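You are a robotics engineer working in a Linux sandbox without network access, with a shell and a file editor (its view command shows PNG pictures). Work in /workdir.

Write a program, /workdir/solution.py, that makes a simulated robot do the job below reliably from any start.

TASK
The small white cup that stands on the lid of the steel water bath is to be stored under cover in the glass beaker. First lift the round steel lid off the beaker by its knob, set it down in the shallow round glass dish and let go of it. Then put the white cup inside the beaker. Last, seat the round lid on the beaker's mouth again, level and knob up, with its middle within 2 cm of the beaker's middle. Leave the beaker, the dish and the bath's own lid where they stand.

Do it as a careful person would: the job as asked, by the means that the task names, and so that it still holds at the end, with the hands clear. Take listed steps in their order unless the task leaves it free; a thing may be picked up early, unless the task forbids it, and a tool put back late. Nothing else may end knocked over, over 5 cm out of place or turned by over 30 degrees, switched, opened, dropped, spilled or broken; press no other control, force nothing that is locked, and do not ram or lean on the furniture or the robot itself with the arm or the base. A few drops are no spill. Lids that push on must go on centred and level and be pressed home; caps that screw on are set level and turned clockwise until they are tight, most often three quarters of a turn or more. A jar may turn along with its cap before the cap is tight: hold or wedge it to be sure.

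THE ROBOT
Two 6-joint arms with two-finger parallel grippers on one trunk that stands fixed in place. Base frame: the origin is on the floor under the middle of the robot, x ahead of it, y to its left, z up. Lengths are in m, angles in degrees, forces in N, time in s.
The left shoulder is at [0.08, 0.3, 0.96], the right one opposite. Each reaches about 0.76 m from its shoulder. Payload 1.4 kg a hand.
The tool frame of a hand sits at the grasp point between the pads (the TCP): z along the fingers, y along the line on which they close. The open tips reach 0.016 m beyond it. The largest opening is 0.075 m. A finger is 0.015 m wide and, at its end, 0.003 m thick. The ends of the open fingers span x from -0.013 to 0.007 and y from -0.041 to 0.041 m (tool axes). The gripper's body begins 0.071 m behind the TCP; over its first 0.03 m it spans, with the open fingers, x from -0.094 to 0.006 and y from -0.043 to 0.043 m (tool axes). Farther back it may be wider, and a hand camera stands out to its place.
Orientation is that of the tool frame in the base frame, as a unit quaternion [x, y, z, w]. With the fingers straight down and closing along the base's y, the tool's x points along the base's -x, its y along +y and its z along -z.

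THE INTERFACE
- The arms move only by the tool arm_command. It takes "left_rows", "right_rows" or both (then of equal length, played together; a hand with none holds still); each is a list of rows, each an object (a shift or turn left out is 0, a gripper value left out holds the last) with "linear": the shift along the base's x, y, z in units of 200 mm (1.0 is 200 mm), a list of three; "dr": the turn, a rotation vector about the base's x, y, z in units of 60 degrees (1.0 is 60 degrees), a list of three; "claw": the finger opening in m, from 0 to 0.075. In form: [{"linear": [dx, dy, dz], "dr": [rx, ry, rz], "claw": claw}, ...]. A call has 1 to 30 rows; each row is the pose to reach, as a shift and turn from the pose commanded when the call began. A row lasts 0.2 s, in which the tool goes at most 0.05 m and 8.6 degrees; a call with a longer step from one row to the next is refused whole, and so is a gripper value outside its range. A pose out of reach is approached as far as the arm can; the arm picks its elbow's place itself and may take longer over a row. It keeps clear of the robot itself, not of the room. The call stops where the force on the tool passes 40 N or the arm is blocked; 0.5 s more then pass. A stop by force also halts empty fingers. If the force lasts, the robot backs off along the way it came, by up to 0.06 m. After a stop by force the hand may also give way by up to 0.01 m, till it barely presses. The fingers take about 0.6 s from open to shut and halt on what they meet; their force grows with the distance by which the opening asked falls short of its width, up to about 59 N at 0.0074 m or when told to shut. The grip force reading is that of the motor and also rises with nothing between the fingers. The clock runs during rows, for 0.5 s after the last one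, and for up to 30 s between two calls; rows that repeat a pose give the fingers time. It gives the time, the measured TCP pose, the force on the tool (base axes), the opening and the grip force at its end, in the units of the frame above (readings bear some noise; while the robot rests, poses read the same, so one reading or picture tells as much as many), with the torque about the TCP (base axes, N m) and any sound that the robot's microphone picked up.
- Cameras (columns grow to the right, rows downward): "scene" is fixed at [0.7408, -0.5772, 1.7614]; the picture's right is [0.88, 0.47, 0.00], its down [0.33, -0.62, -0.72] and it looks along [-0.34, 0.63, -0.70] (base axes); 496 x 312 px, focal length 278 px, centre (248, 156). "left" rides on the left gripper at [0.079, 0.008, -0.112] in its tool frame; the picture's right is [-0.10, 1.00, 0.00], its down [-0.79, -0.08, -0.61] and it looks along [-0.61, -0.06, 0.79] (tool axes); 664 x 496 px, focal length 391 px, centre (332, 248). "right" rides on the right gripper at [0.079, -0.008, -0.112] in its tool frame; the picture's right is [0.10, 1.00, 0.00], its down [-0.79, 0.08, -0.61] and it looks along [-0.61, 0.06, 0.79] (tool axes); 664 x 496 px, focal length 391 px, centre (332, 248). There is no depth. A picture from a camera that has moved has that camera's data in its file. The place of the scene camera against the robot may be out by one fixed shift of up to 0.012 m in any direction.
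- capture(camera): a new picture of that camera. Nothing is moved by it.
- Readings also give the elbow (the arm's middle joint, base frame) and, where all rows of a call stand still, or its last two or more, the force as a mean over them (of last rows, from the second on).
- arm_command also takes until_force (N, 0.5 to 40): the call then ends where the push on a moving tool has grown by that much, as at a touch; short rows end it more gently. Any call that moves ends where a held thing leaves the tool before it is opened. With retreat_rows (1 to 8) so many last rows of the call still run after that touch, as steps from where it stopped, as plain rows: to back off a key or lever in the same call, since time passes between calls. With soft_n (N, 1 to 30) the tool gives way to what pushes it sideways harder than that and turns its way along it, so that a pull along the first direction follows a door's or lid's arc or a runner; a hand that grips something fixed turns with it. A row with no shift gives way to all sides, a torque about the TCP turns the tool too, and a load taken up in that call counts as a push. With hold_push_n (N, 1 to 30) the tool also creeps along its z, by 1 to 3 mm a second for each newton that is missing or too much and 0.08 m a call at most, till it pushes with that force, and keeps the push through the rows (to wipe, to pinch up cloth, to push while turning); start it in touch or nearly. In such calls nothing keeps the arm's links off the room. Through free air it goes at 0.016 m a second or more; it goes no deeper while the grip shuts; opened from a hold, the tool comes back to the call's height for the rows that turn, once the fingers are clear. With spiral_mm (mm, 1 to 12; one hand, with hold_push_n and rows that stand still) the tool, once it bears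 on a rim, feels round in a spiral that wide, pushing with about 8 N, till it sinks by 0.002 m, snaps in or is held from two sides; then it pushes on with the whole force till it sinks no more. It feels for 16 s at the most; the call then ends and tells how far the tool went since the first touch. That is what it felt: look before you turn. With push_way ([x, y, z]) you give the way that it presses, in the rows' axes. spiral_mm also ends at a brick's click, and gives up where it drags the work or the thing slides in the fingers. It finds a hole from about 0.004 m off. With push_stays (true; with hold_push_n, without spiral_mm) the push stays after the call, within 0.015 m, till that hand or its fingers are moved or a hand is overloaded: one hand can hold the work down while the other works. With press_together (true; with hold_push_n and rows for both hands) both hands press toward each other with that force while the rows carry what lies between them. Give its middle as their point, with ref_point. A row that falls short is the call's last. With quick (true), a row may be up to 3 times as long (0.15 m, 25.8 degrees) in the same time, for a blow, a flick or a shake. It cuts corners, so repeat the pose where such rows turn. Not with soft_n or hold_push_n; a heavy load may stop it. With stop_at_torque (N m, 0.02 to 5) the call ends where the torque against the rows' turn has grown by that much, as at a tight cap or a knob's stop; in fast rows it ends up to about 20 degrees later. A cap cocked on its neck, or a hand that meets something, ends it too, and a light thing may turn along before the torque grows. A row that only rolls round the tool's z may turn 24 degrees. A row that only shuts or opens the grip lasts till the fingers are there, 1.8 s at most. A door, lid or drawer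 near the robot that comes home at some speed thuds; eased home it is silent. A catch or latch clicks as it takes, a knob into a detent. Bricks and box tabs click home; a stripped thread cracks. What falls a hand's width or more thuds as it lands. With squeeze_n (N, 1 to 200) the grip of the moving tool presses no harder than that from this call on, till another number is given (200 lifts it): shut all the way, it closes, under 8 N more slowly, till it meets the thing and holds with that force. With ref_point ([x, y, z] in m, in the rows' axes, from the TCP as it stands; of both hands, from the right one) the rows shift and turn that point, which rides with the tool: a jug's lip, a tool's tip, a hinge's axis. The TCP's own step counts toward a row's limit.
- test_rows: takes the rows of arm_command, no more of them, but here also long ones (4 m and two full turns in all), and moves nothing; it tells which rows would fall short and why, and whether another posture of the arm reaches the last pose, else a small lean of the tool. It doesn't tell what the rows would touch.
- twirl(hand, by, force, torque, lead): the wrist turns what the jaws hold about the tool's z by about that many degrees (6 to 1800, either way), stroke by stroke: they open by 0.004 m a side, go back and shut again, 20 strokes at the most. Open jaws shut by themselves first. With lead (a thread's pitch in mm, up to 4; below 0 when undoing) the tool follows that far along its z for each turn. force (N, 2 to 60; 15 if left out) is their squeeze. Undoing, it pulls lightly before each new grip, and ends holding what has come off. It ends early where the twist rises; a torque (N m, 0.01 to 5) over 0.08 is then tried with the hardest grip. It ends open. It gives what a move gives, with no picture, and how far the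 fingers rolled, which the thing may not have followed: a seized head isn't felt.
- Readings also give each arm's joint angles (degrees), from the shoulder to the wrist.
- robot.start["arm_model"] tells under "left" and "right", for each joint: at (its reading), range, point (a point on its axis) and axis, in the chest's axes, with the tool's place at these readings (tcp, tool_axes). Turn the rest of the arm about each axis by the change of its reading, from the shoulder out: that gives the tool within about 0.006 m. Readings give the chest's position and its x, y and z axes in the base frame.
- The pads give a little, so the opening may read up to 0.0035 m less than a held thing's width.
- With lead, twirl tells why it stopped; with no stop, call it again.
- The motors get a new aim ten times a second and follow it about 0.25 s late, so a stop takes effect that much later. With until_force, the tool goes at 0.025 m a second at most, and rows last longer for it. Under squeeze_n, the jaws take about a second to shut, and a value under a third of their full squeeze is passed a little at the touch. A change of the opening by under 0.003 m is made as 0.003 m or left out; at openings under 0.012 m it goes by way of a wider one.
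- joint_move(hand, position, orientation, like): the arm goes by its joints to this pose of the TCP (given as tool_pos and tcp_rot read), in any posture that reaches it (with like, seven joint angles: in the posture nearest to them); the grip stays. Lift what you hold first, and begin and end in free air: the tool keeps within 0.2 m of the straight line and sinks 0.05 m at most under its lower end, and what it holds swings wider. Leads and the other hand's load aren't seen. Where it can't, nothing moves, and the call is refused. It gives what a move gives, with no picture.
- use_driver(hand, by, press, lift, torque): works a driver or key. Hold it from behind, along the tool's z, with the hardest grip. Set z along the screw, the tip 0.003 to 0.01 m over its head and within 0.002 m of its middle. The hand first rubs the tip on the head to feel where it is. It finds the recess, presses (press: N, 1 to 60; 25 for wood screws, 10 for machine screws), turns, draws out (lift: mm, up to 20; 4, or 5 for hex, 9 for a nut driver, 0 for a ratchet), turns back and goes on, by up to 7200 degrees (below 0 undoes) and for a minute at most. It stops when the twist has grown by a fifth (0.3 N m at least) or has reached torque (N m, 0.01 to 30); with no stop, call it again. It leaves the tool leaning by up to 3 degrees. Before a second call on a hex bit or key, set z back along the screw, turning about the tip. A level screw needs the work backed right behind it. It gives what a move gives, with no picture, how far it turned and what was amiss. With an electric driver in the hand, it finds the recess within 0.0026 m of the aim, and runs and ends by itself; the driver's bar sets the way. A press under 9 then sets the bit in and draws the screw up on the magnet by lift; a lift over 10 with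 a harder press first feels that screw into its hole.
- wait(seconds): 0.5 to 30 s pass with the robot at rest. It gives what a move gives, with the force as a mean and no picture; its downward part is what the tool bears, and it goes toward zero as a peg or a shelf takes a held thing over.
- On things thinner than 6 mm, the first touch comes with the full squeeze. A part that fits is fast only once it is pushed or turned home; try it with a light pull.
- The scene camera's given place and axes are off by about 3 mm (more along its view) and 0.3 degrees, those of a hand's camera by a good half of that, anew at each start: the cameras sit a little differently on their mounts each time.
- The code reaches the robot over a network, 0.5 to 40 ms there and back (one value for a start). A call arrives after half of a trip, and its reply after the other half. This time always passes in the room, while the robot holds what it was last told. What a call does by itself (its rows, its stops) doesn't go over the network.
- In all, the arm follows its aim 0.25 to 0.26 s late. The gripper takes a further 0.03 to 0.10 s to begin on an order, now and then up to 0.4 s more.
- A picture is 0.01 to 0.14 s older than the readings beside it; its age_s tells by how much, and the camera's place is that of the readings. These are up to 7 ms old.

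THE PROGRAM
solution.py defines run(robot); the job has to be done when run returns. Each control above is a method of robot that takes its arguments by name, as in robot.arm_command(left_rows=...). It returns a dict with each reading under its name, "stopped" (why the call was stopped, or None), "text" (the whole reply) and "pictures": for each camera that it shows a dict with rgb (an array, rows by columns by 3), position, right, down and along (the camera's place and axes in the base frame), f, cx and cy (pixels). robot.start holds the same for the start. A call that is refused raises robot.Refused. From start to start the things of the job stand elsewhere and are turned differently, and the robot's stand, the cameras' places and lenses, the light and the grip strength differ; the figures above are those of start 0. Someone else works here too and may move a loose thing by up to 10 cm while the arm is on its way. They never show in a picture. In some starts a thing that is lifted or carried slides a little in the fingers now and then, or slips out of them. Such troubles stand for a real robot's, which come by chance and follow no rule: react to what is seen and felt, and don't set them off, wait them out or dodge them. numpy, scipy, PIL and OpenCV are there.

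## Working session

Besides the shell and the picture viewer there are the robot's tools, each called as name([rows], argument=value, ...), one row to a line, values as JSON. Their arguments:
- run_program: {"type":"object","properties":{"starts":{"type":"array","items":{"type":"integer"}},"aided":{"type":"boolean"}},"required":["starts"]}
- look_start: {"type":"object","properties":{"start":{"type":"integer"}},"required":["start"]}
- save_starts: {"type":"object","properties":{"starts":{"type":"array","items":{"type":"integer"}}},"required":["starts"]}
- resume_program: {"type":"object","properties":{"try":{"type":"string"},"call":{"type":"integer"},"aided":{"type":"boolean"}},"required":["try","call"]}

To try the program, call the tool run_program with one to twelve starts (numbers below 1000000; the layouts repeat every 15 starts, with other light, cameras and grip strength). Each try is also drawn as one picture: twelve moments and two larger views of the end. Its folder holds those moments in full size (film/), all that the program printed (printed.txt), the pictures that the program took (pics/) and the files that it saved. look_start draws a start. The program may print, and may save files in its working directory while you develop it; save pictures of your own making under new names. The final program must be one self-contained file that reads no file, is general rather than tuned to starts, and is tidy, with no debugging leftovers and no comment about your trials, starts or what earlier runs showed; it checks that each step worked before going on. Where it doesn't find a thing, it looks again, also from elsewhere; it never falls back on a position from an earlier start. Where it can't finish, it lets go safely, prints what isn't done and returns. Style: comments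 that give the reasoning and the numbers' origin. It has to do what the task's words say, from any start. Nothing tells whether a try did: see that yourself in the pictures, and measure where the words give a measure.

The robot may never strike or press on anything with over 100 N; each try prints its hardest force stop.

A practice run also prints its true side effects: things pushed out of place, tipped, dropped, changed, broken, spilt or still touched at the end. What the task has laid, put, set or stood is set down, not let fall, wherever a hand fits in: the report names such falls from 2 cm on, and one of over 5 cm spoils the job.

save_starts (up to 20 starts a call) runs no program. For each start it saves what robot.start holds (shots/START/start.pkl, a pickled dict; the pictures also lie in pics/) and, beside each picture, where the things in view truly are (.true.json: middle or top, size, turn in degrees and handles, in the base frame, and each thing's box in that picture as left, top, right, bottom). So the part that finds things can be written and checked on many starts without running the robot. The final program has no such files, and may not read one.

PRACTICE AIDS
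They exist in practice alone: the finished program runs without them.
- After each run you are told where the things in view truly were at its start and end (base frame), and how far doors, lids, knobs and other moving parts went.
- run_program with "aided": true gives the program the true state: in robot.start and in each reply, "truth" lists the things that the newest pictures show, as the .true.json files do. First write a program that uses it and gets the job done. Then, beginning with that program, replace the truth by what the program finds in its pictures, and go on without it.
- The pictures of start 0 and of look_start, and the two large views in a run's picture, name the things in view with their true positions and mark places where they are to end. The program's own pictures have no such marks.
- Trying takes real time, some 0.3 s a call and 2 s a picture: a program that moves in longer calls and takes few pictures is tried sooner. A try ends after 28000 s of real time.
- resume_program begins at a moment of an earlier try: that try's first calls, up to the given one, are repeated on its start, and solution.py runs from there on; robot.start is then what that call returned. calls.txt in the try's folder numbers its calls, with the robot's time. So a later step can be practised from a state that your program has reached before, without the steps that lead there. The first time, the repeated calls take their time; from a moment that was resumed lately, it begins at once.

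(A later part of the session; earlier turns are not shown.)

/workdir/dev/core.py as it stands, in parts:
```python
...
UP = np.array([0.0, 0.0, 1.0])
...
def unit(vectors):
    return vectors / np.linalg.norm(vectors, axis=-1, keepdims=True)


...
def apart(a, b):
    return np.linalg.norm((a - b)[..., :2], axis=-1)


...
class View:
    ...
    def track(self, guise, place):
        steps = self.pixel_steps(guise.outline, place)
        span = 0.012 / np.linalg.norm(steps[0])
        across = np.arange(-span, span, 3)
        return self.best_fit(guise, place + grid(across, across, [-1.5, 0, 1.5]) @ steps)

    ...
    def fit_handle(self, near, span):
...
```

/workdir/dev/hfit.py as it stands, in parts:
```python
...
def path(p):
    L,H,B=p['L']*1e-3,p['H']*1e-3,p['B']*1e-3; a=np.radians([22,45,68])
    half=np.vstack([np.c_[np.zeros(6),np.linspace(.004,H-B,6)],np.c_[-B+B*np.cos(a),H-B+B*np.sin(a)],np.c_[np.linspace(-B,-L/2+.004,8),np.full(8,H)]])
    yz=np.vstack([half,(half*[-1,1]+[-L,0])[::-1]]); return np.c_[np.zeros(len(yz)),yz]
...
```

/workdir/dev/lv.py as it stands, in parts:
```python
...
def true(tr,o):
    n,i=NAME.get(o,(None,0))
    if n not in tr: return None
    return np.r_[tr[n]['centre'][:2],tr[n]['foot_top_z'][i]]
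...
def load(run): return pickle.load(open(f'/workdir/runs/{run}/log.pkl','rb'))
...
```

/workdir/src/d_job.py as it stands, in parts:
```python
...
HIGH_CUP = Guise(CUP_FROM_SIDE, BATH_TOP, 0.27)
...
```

View /workdir/dev/a.png

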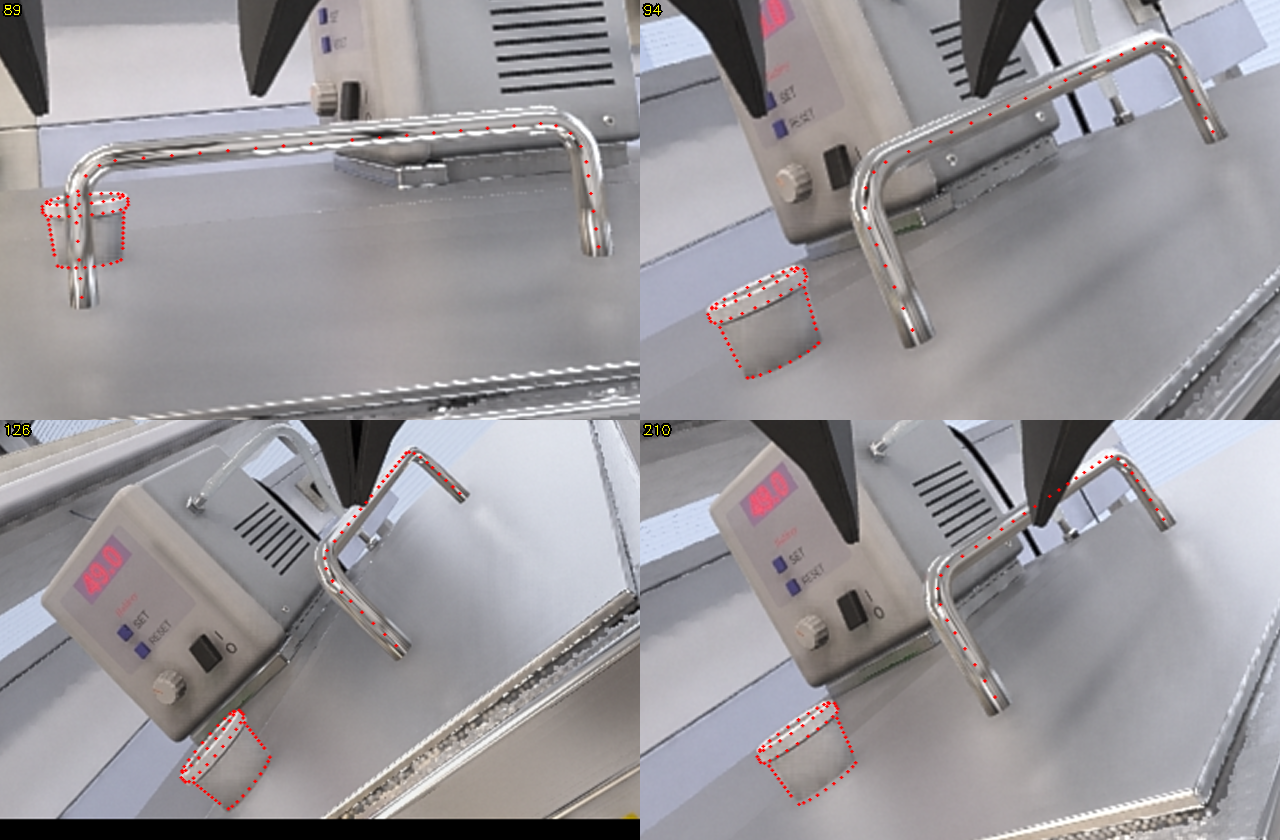

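```bash
cd /workdir; cat > dev/depth.py <<'E'
import sys,glob; sys.path.insert(0,'/workdir/dev')
from lv import *
import os
D=[]
for d in sorted(glob.glob('/workdir/runs/0*')):
    n=d.split('/')[-1]
    if int(n[:3])<13: continue
    try: L=load(n)
    except Exception: continue
    lay=int(n.split('start')[1])%15
    c0=np.array({7:[.619,.235],4:[.569,.385],9:[.569,.385],14:[.569,.385],5:[.569,.435],13:[.569,.435],11:[.569,.285],12:[.569,.285]}.get(lay,[.619,.335])+[1.187])
    for i,e in enumerate(L):
        if e[0]=='fit_handle' and 'look_over_bath' in e[5] or e[0]=='fit_handle' and 'aim' in e[5]:
            v=L[e[1]]; t=true(v[3],'CUP')
            if t is None or t[2]<1.18: continue
            D.append((n,v[5],'aim' if 'aim' in v[4] else 'find',v[2],c0+[-.024,-.035,0],t))
pickle.dump(D,open('/workdir/dev/bathviews.pkl','wb')); print(len(D))
E
python dev/depth.py; cat > dev/depth2.py <<'E'
import sys,glob; sys.path.insert(0,'/workdir/dev')
from lv import *
from multiprocessing import Pool
D=pickle.load(open('/workdir/dev/bathviews.pkl','rb'))
def one(d):
    n,t,kind,a,H,C=d; v=View(*a); h,hs=v.fit_handle(H,[.012,.012,.01]); out=[]
    c,cs=v.track(HIGH_CUP._replace(height=h[2]),C+h-H)
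    return n,t,kind,v.origin,H,C,h,hs,c,cs
R=Pool(2).map(one,D); pickle.dump(R,open('/workdir/dev/bathfits.pkl','wb'))
E
time python dev/depth2.py; cat > dev/depth3.py <<'E'
import sys,glob; sys.path.insert(0,'/workdir/dev')
from lv import *
R=pickle.load(open('/workdir/dev/bathfits.pkl','rb'))
for kind in ('find','aim'):
  for far in (0,1):
    T=[]
    for n,t,k,o,H,C,h,hs,c,cs in R:
        if k!=kind or cs<.27 or (C[0]-H[0]>.04)!=far: continue
        d=unit((C-o)*[1,1,0]); s=np.cross(UP,d); g=o+(c+.01*UP-o)*(h[2]+.01-o[2])/(c[2]+.01-o[2])-.01*UP
        T.append([apart(C,o),o[2]-H[2],(h-H)@d,(h-H)@s,(h-H)[2],(c-C)@d,(c-C)@s,(c-h)[2],(g-C)@d,(c-C-h+H)@d,(g-C-h+H)@d])
    T=np.array(T)*1e3; print(kind,far,len(T),'dist,camh,hd,hs,hz,cd,cs,cz-hz,gd,cd-hd,gd-hd'); print(T.mean(0)); print(T.std(0)); print('corr',np.corrcoef(T[:,9],T[:,10])[0,1].round(2))
E
python dev/depth3.py
```

```text
136
find 0 95 dist,camh,hd,hs,hz,cd,cs,cz-hz,gd,cd-hd,gd-hd
[246.5  48.5  -0.2   1.1  -0.9   1.4  -0.5   1.1  10.4   1.6  10.6]
[24.3 14.7  2.0  2.4  1.5  2.3  2.5  0.9  9.1  2.5  8.9]
corr 0.15
find 1 32 dist,camh,hd,hs,hz,cd,cs,cz-hz,gd,cd-hd,gd-hd
[287.0  53.9  -0.8   2.3  -0.9   2.3   0.5   0.4   4.5   3.1   5.3]
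[33.4 17.6  1.5  2.0  1.1  3.2  1.3  0.8  4.6  4.1  5.0]
corr 0.43
aim 0 0 dist,camh,hd,hs,hz,cd,cs,cz-hz,gd,cd-hd,gd-hd
nan
nan
real	0m14.264s
user	0m24.439s
sys	0m0.777s
/workdir/dev/depth3.py:11: RuntimeWarning: Mean of empty slice.
  T=np.array(T)*1e3; print(kind,far,len(T),'dist,camh,hd,hs,hz,cd,cs,cz-hz,gd,cd-hd,gd-hd'); print(T.mean(0)); print(T.std(0)); print('corr',np.corrcoef(T[:,9],T[:,10])[0,1].round(2))
numpy/_core/_methods.py:144: RuntimeWarning: invalid value encountered in scalar divide
  ret = ret.dtype.type(ret / rcount)
numpy/_core/_methods.py:222: RuntimeWarning: Degrees of freedom <= 0 for slice
  ret = _var(a, axis=axis, dtype=dtype, out=out, ddof=ddof,
numpy/_core/_methods.py:180: RuntimeWarning: invalid value encountered in divide
  arrmean = um.true_divide(arrmean, div, out=arrmean,
numpy/_core/_methods.py:214: RuntimeWarning: invalid value encountered in scalar divide
  ret = ret.dtype.type(ret / rcount)
Traceback (most recent call last):
  File "/workdir/dev/depth3.py", line 11, in <module>
    T=np.array(T)*1e3; print(kind,far,len(T),'dist,camh,hd,hs,hz,cd,cs,cz-hz,gd,cd-hd,gd-hd'); print(T.mean(0)); print(T.std(0)); print('corr',np.corrcoef(T[:,9],T[:,10])[0,1].round(2))
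                                                                                                                                                           ~^^^^^
IndexError: too many indices for array: array is 1-dimensional, but 2 were indexed
```

```bash
cd /workdir; ls dev; cat dev/x9.py | head -50; cat dev/x7.py | head -60
```

```text
a.png
a35.png
arm0.py
b.png
b35.png
band.py
base.py
bathfits.pkl
bathviews.pkl
c.png
clear.py
cmd.py
core.py
cover.py
crop.png
crop.py
cupfit.py
cupv.py
d_job_old.py
depth.py
depth2.py
depth3.py
e1.py
e2.py
e3.py
elb.py
errs.py
f1.py
f2.py
feas.py
feas2.py
feas3.py
fitplay.py
fitplay2.py
fr.py
g.txt
g0.txt
g1.txt
gmap.py
hfit.py
hprof.py
hshow.py
htest.py
hv.py
hv2.py
hv3.py
hyst.py
jerr.py
kin.py
lookpose.py
lv.py
lviews.py
m0.png
m1.png
m2.png
m3.png
manh.py
map.py
mk.sh
mont.py
obs.pkl
old_left.pkl
picpose.py
pinch.py
pmap.py
r.txt
r0.pkl
r1.pkl
r1.py
rq.py
sheet.py
sim.py
slips.py
src_v17
sub.py
t1.py
t10.py
t11.py
t12.py
t13.py
t14.py
t15.py
t16.py
t17.py
t2.py
t3.py
t4.py
t5.py
t6.py
t7.py
t8.py
t9.py
t_motion.py
tips.py
tmp.py
tri.py
util.py
views.pkl
vis0.py
vis1.py
vt.py
wrap.py
x1.py
x2.py
x3.py
x4.py
x5.py
x6.py
x7.py
x8.py
x9.py
z.py
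zoom.py
_real=run
def run(robot):
    tl=Job.take_lid; todo={'dish':['near','rim','mid'],'beaker':['off']}
    def drop(job,target):
        tl(job,target); arm=job.right
        if not todo[target.name]: return
        how=todo[target.name].pop(0); rng=np.random.default_rng(int(job.lid.place[0]*1e6)); d=heading(rng.uniform(0,360))
        b,s=job.beaker.place,job.dish.place
        p={'near':b+.022*UP+.009*d,'rim':s+.025*UP+rng.uniform(.015,.03)*d,'mid':at_height((b+s)/2,BEAKER_RIM+.025),'off':b+.025*UP+.014*d}[how]
        arm.travel(p,arm.stance,arm.load.foot,BEAKER_RIM+.025); arm.release(.05); arm.look(); t=_TRUTH['plug']
        print(how,t['centre'],t['tilt']); job.lid.place=None
        raise Trouble('dropped for the test')
    Job.take_lid=drop; Job.stow_cup=lambda job:None
    _real(robot)
def run(robot):
    job=Job(robot)
    for arm in (job.right,job.left): arm.go(np.array([min(arm.pos[0], 0.285), arm.pos[1], 1.03]))
    job.park(job.left); job.left.go(np.array([.33,.26,1.32]),Stance(0,70))
    for arm,base,st in ((job.left,np.array([.57,.2,1.29]),Stance(-20,84,4)),(job.right,np.array([.46,-.28,1.07]),Stance(5,32))):
        for P in ((0,0,0),(1,1,0),(.5,0,0),(.6,1,0),(0,0,1),(.6,1,1)):
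            POLICY[:]=P; rng=np.random.default_rng(0); E=[]; n=0
            for k in range(5):
                far=base+rng.uniform(-.02,.02,3)+[-.04,0,.02]; arm.go(far,st._replace(pitch=st.pitch-8*(arm is job.left)))
                p=base+rng.uniform(-.012,.012,3)
                for q in (p+[0,0,.02],p+[.01,0,0],p+rng.uniform(-.004,.004,3)+[.01,0,0]):
                    e=[]
                    for i in range(4):
                        if not e or e[-1]>.0015: arm.go(q,st,step=.01); n+=1
                        e.append(np.linalg.norm(arm.pos-q))
                    E.append(e)
            E=np.array(E)*1e3; print(arm.side,P,'rms',np.sqrt(np.mean(E**2,0)).round(1),'max',E.max(0).round(1),n)
```

```bash
cd /workdir; cat build.sh; wc -l src/*.py; cat src/a_head.py src/b_vision.py
```

```text
#!/bin/sh
# build.sh [final]
cd /workdir; cat src/a_head.py src/b_vision.py src/c_arm.py src/c_plan.py src/d_job.py > dev/core.py
if [ "$1" = final ]; then cp dev/core.py solution.py; else cat dev/core.py dev/wrap.py > solution.py; fi
python -c "import ast;ast.parse(open('/workdir/solution.py').read())"
   86 src/a_head.py
  247 src/b_vision.py
  229 src/c_arm.py
  168 src/c_plan.py
  445 src/d_job.py
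 1175 total
"""Stores the white cup under cover in the glass beaker."""

from collections import namedtuple
from itertools import chain, islice, tee

import cv2
import numpy as np
from scipy.spatial.distance import cdist
from scipy.spatial.transform import Rotation

UP = np.array([0.0, 0.0, 1.0])

BENCH = 0.900
BATH_TOP = 1.187
BEAKER_RIM = BENCH + 0.095
DISH_RIM = BENCH + 0.014
GLASS_FLOOR = BENCH + 0.003
BEAKER_BORE = 0.0315
CUP_HEIGHT, CUP_RADIUS = 0.021, 0.015
KNOB_HEIGHT = 0.022
HANDLE_RADIUS = 0.004
HANDLE_ROD = np.array([[0, 0, z] for z in (4, 9, 14, 19, 24, 28)] + [[0, -1, 32.5], [0, -3.5, 36.5], [0, -7.5, 39]]
                      + [[0, -y, 40] for y in range(12, 74, 8)]) / 1000
HANDLE_ROD = np.vstack([HANDLE_ROD, HANDLE_ROD[::-1] * [1, -1, 1] - [0, 0.148, 0]])
TIP_HOLD = np.array([0.006, 0.0, 0.0163])
PORCH = np.array([-0.07, 0.0, 0.0])

FINGER = np.array([[6.9, 14.8, -30.0], [6.5, 7.5, -11.7], [6.2, 2.7, 16.3],
                   [5.4, 0.1, 16.3], [-7.6, 0.0, 14.6], [-33.7, 0.9, -18.0]]) / 1000
FINGER_ROOT = np.array([[7.0, 27.0, -54.0], [-56.0, 1.0, -46.0]]) / 1000


class Trouble(Exception):
    """A step did not work out; it may be tried again."""


def turn(vector):
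    return cv2.Rodrigues(np.asarray(vector, float))[0]


def turn_between(new, old):
    return Rotation.from_matrix(new @ old.T).as_rotvec()


Stance = namedtuple("Stance", "yaw pitch roll", defaults=[0.0])


def attitude(stances):
    angles = np.multiply(stances, [1, -1, 1]) + [0, 180, 0]
    return Rotation.from_euler("ZYZ", angles, degrees=True).as_matrix()


def heading(yaw):
    return np.stack([np.cos(np.radians(yaw)), np.sin(np.radians(yaw)), np.zeros(np.shape(yaw))], -1)


def unit(vectors):
    return vectors / np.linalg.norm(vectors, axis=-1, keepdims=True)


def at_height(point, height):
    return np.array([point[0], point[1], height])


def apart(a, b):
    return np.linalg.norm((a - b)[..., :2], axis=-1)


def grid(*ranges):
    return np.stack(np.meshgrid(*ranges, indexing="ij"), -1).reshape(-1, len(ranges))


def climb(rate, start, steps):
    pattern = grid(*[[0.0, -1.0, 1.0]] * len(steps)) @ steps
    scale = 1.0
    for _ in range(60):
        trials = start + scale * pattern
        scores = rate(trials)
        best = np.argmax(scores)
        start = trials[best]
        if best == 0:
            scale /= 2
            if scale < 0.1:
                break
    return start, scores[best]


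EDGE, CALM, RISE, FALL, DARK, LIGHT = range(6)


def arc(radius, height, first, last, kind, count):
    angle = np.radians(first + (last - first) * (np.arange(count) + 0.5) / count)
    cos, sin, zero = np.cos(angle), np.sin(angle), np.zeros(count)
    return np.c_[radius * cos, radius * sin, zero + height, -sin, cos, zero, zero + kind, zero]


def line(start, end, kind, count):
    start, end = np.array(start, float), np.array(end, float)
    points = start + ((np.arange(count) + 0.5) / count)[:, None] * (end - start)
    return np.c_[points, np.tile([*(end - start), kind, 0], (count, 1))]


def flanks(low_radius, low, high_radius, high, kind, count):
    foot, top = np.array([0.1 * low_radius, low_radius, low]), np.array([0.1 * high_radius, high_radius, high])
    return np.vstack([line(foot, top, kind, count), line(top * [1, -1, 1], foot * [1, -1, 1], kind, count)])


DISH = arc(0.0435, -0.0005, 0, 360, DARK, 56)
BEAKER = np.vstack([arc(0.0352, -0.0016, -105, 105, RISE, 20), arc(0.0336, -0.0008, -105, 105, FALL, 20),
                    arc(0.0344, -0.0008, 105, 255, DARK, 16)])
KNOB = np.vstack([arc(0.0064, 0.0084, -80, 80, EDGE, 4), flanks(0.0046, 0.009, 0.0046, 0.015, EDGE, 3),
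                  flanks(0.01, 0.02, 0.01, 0.024, EDGE, 2), arc(0.0092, 0.0252, 110, 250, EDGE, 7),
                  arc(0.0085, 0.0178, -70, 70, EDGE, 5)])
LID = np.vstack([arc(0.0337, 0.004, 60, 300, EDGE, 28), arc(0.0337, 0.004, -60, 60, LIGHT, 8),
                 arc(0.034, 0.0003, -80, 80, EDGE, 12), arc(0.0268, 0.0077, -100, 100, EDGE, 8), KNOB])
COVERED_BEAKER = np.vstack([LID, BEAKER[:40]])
CUP_FROM_SIDE = np.vstack([arc(0.0138, 0.021, 0, 360, LIGHT, 20), flanks(0.0152, 0.0172, 0.0152, 0.0205, FALL, 3),
                           flanks(0.012, 0.002, 0.0135, 0.016, EDGE, 8), arc(0.012, -0.0004, -75, 75, RISE, 10),
                           arc(0.0152, 0.0173, -75, 75, FALL, 10)])
CUP_FROM_ABOVE = np.vstack([arc(0.0137, 0.021, 0, 360, RISE, 32), arc(0.0146, 0.021, -110, 110, LIGHT, 10),
                            flanks(0.0153, 0.0172, 0.0153, 0.0205, FALL, 2), arc(0.0153, 0.0171, -75, 75, FALL, 6),
                            flanks(0.0125, 0.002, 0.0144, 0.015, FALL, 6), arc(0.0118, 0.0005, -75, 75, FALL, 8)])
CUP_WALL = np.vstack([flanks(0.012, 0.001, 0.0142, 0.016, FALL, 8), flanks(0.0153, 0.0172, 0.0153, 0.0205, FALL, 2)]
                     + [line([0, side * 0.019, z], [0, side * 0.03, z], CALM, 6) for side in (1, -1) for z in (0, 0.021)])
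CUP_BASE_FIRST = np.vstack([CUP_WALL, arc(0.0118, 0.0, 90, 270, RISE, 12), arc(0.0118, 0.0, -80, 80, EDGE, 6),
                            arc(0.0152, 0.0208, -90, 90, RISE, 14), arc(0.0146, 0.0172, -70, 70, EDGE, 6)])
CUP_MOUTH_FIRST = np.vstack([CUP_WALL, arc(0.0137, 0.021, 0, 360, RISE, 16), arc(0.0152, 0.0208, 90, 270, FALL, 8),
                             arc(0.0146, 0.021, -80, 80, LIGHT, 4), arc(0.0118, 0.0005, -80, 80, FALL, 12)])
HANDLE = np.c_[HANDLE_ROD, np.gradient(HANDLE_ROD, axis=0)][np.r_[:10, 13, 20, 24:34, :3, 31:34]]
HANDLE = np.vstack([np.c_[HANDLE, np.tile([kind, sign * aside], (len(HANDLE), 1))]
                    for kind, aside in ((EDGE, 0.0038), (CALM, 0.0065)) for sign in (1, -1)]
                   + [line([-0.003, y - 0.0025, 0], [-0.003, y + 0.0025, 0], EDGE, 5) for y in HANDLE_ROD[[0, -1], 1]])


class View:
    def __init__(self, picture, pos, rot, eye, eye_axes, width):
        self.grey = cv2.cvtColor(picture["rgb"], cv2.COLOR_RGB2GRAY)
        self.focal, self.middle = picture["f"], np.array([picture["cx"], picture["cy"]]) - 0.5
        self.pos, self.rot, self.width = pos, rot, width
        self.origin, self.axes = pos + rot @ eye, rot @ eye_axes
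        hidden = np.zeros(self.grey.shape, np.uint8)
        for sign in (1, -1):
            corners = np.vstack([FINGER_ROOT[:1], FINGER, FINGER_ROOT[1:]]) + [0, width / 2, 0]
            pixels = self.project(pos + (corners * [1, sign, 1]) @ rot.T)
            cv2.fillPoly(hidden, [pixels.round().astype(np.int32)], 1)
        hidden[int(self.project(pos + rot @ [0.007, 0, -0.05])[1]):] = 1
        self.free = (1 - cv2.dilate(hidden, np.ones((7, 7), np.uint8))).astype(np.float32)
        self.filtered = {}

    def project(self, points):
        local = (points - self.origin) @ self.axes
        return local[..., :2] / np.maximum(local[..., 2:], 1e-3) * self.focal + self.middle

    def rays(self, pixels):
        flat = (pixels - self.middle) / self.focal
        return np.concatenate([flat, np.ones_like(flat[..., :1])], -1) @ self.axes.T

    def straight_edges(self):
        found = cv2.createLineSegmentDetector().detect(self.grey)[0]
        ends = np.zeros((0, 2, 2)) if found is None else found.reshape(-1, 2, 2).astype(float)
        length = np.linalg.norm(ends[:, 0] - ends[:, 1], axis=1)
        column, row = ends.mean(1).astype(int).T
        keep = (length > 18) & (cv2.erode(self.free, np.ones((15, 15)))[row, column] > 0)
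        rays = self.rays(ends[keep])
        return unit(np.cross(rays[:, 0], rays[:, 1])) @ self.rot, np.minimum(length[keep], 120)

    def slopes(self, blur):
        if blur not in self.filtered:
            smooth = cv2.GaussianBlur(self.grey.astype(np.float32), (0, 0), blur)
            first = [cv2.Sobel(smooth, -1, *order, scale=blur / 8) for order in ((1, 0), (0, 1))]
            second = [cv2.Sobel(smooth, -1, *order, scale=blur ** 2 / 4) for order in ((2, 0), (1, 1), (0, 2))]
            self.filtered[blur] = cv2.merge(first + second + [self.free])
        return self.filtered[blur]

    def respond(self, outline, places, frames, blur, faint):
        frames, outline = (frames @ self.axes).astype(np.float32), outline.astype(np.float32)
        points = outline[:, :3] @ frames + ((places - self.origin) @ self.axes).astype(np.float32)[:, None]
        ways = outline[:, 3:6] @ frames
        depth = np.maximum(points[..., 2], 1e-3)
        x, y = points[..., 0] / depth, points[..., 1] / depth
        nx, ny = y * ways[..., 2] - ways[..., 1], ways[..., 0] - x * ways[..., 2]
        size = np.hypot(nx, ny) + 1e-9
        nx, ny = nx / size, ny / size
        aside = outline[:, 7] / depth * np.hypot(1, x * nx + y * ny)
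        x, y = x + nx * aside, y + ny * aside
        focal, column, row = np.float32([self.focal, *self.middle])
        seen = cv2.remap(self.slopes(blur), x * focal + column, y * focal + row, cv2.INTER_LINEAR)
        gx, gy, gxx, gxy, gyy, free = np.moveaxis(seen, -1, 0)
        across = gx * nx + gy * ny
        bend = gxx * nx * nx + 2 * gxy * nx * ny + gyy * ny * ny
        kind = outline[:, 6].astype(int)
        signal = np.where(kind >= DARK, bend, np.where(kind <= CALM, np.abs(across), across))
        signal = np.where((kind == FALL) | (kind == LIGHT), -signal, signal)
        clutter = np.where(kind >= DARK, np.abs(gxx + gyy - bend) + np.abs(across) / 2, np.abs(gy * nx - gx * ny))
        value = (signal - clutter) / (np.abs(signal) + clutter + faint)
        return np.where(kind == CALM, -np.maximum(value, 0), value), free

    def facing(self, places, axes):
        axes = np.broadcast_to(axes, places.shape)
        side = unit(np.cross(axes, self.origin - places))
        return np.stack([np.cross(side, axes), side, axes], 1)

    def match(self, outline, places, axes=UP, blur=1.1, faint=3.0, least_seen=0.65):
        frames = np.tile(np.eye(3), (len(places), 1, 1)) if axes is None else self.facing(places, axes)
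        scores = []
        for first in range(0, len(places), 200):
            value, free = self.respond(outline, places[first:first + 200], frames[first:first + 200], blur, faint)
            scores.append((value * free).sum(1) / np.maximum(free.sum(1), least_seen * len(outline)))
        return np.concatenate(scores)

    def pixel_steps(self, outline, place):
        ray = place - self.origin
        distance = np.linalg.norm(ray)
        side = unit(np.cross(ray, UP))
        steps = [side, np.cross(ray, side) / distance, ray / np.abs(outline[:, :2]).max()]
        return np.array(steps) * distance / self.focal

    def fit(self, guise, seed):
        outline, height, _, axis, blur, mark = guise
        steps = self.pixel_steps(outline, seed)

        def rate(places):
            return self.match(outline, places, axis, blur) - 0.01 * ((places[:, 2] - height) / 0.004) ** 2

        trials = seed + grid(np.arange(-4, 5), np.arange(-4, 5), np.arange(-3, 4)) @ steps
        place, score = climb(rate, trials[np.argmax(rate(trials))], steps / 2)
        if mark is not None:
            around = place + grid([-1, 0, 1], np.arange(-2, 3), [0]) @ steps
            score = min(score, 2.5 * self.match(mark, around, axis, faint=12.0).max())
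        return place, score

    def best_fit(self, guise, places):
        if len(places) == 0:
            return None, 0.0
        scores = self.match(guise.outline, places, guise.axis, 1.64 * guise.blur, 2.0)
        pixels, fits = self.project(places), []
        for _ in range(5):
            best = np.argmax(scores)
            fits.append(self.fit(guise, places[best]))
            scores[np.linalg.norm(pixels - pixels[best], axis=1) < 8] = -1
        return max(fits, key=lambda found: found[1])

    def track(self, guise, place):
        steps = self.pixel_steps(guise.outline, place)
        span = 0.012 / np.linalg.norm(steps[0])
        across = np.arange(-span, span, 3)
        return self.best_fit(guise, place + grid(across, across, [-1.5, 0, 1.5]) @ steps)

    def search(self, guise, allowed):
        (rows, columns), height = self.grey.shape, guise.height
        rays = self.rays(grid(np.arange(0.0, columns, 3), np.arange(-30.0, 0.7 * rows, 3)))
        rays = rays[rays[:, 2] * (height - self.origin[2]) > 1e-6]
        places = self.origin + rays * ((height - self.origin[2]) / rays[:, 2:])
        return self.best_fit(guise, places[allowed(places)])

    def hide(self, outline, place, axis):
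        pixels = self.project(place + outline[:, :3] @ self.facing(place[None], axis)[0])
        hull = cv2.convexHull(pixels.round().astype(np.int32))
        cv2.fillPoly(self.free, [hull], 0)
        cv2.polylines(self.free, [hull], True, 0, 7)
        self.filtered = {}

    def fit_handle(self, near, span):
        def rater(blur):
            def rate(places):
                return self.match(HANDLE, places, None, blur, 2.0, 1.0) - 0.02 * np.sum(((places - near) / span) ** 2, 1)
            return rate

        trials = near + grid(*[np.arange(-far, far, step) for far, step in zip(span, (0.004, 0.002, 0.002))])
        seeds = trials[np.argsort(-rater(1.8)(trials))[:8]]
        steps = self.pixel_steps(HANDLE, seeds[0])
        foot, score = max((climb(rater(1.1), seed, steps) for seed in seeds), key=lambda found: found[1])
        width = 2 * HANDLE_RADIUS * self.focal / np.linalg.norm(foot - self.origin)
        cv2.polylines(self.free, [self.project(foot + HANDLE_ROD).round().astype(np.int32)], False, 0, int(width) + 2)
        self.filtered = {}
        return foot, score

    def bench_edge(self):
        ahead = np.arange(0.5, 0.24, -0.002)
        points = grid(ahead, self.origin[1] + np.linspace(-0.08, 0.08, 33), [BENCH])
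        pixels = self.project(points).reshape(len(ahead), -1, 2).astype(np.float32)
        seen = cv2.remap(self.grey, pixels, None, cv2.INTER_LINEAR, borderMode=cv2.BORDER_REPLICATE) + 1.0
        darker = np.flatnonzero(np.quantile(seen[3:] / seen[:-3], 0.7, axis=1) < 0.85)
        if len(darker) == 0:
            raise Trouble("the bench's edge is not in view")
        return ahead[darker[0] + 3]

    def fit_held(self, outline, place, axis, pivot):
        """pivot: height on the thing's axis about which it may have tilted."""
        hinge = place + axis * pivot
        tilts = unit(np.array([np.cross(self.rot[:, 1], axis), self.rot[:, 1]]))

        def unpack(trials):
            axes = unit(axis + trials[:, 3:] @ tilts)
            return trials[:, :3] - axes * pivot, axes

        def rater(blur):
            def rate(trials):
                moved = np.linalg.norm(trials[:, :3] - hinge, axis=1) / 0.006
                tilted = np.linalg.norm(trials[:, 3:], axis=1) / 0.15
                return self.match(outline, *unpack(trials), blur=blur) - 0.01 * (moved ** 2 + tilted ** 2)
            return rate

        steps = np.diag([0, 0, 0, 1, 1]) / self.focal * 0.14 / np.abs(outline[:, :2]).max()
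        steps[:3, :3] = self.pixel_steps(outline, hinge)
        trials = np.r_[hinge, 0, 0] + grid(np.arange(-6, 7, 3), np.arange(-24, 25, 3), np.arange(-3, 4, 1.5),
                                           np.arange(-12, 13, 3), [0]) @ steps
        scores = rater(1.8)(trials)
        fits = [climb(rater(1.1), trials[i], steps) for i in np.argsort(-scores)[:3]]
        best, score = max(fits, key=lambda found: found[1])
        places, axes = unpack(best[None])
        return places[0], axes[0], score


def camera_shift(views):
    def rater(blur):
        def rate(shifts):
            total = 0.0
            for view in views:
                parts = []
                for sign, kind in ((1, RISE), (-1, FALL)):
                    corners = (FINGER + [0, view.width / 2, 0]) * [1, sign, 1]
                    parts += [line(a, b, kind, n) for a, b, n in zip(corners, corners[1:], (6, 12, 2, 6, 8))]
                frames = np.broadcast_to(view.rot.T, (len(shifts), 3, 3))
                total += view.respond(np.vstack(parts), view.pos - shifts @ view.rot.T, frames, blur, 15.0)[0].mean(1)
            return total / len(views)
        return rate

    trials = grid(*[np.arange(-0.0075, 0.008, 0.0015)] * 3)
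    steps = views[0].axes.T @ views[0].rot * [[0.0004], [0.0004], [0.001]]
    rough, _ = climb(rater(2.0), trials[np.argmax(rater(2.0)(trials))], steps)
    return climb(rater(1.0), rough, steps / 2)
```

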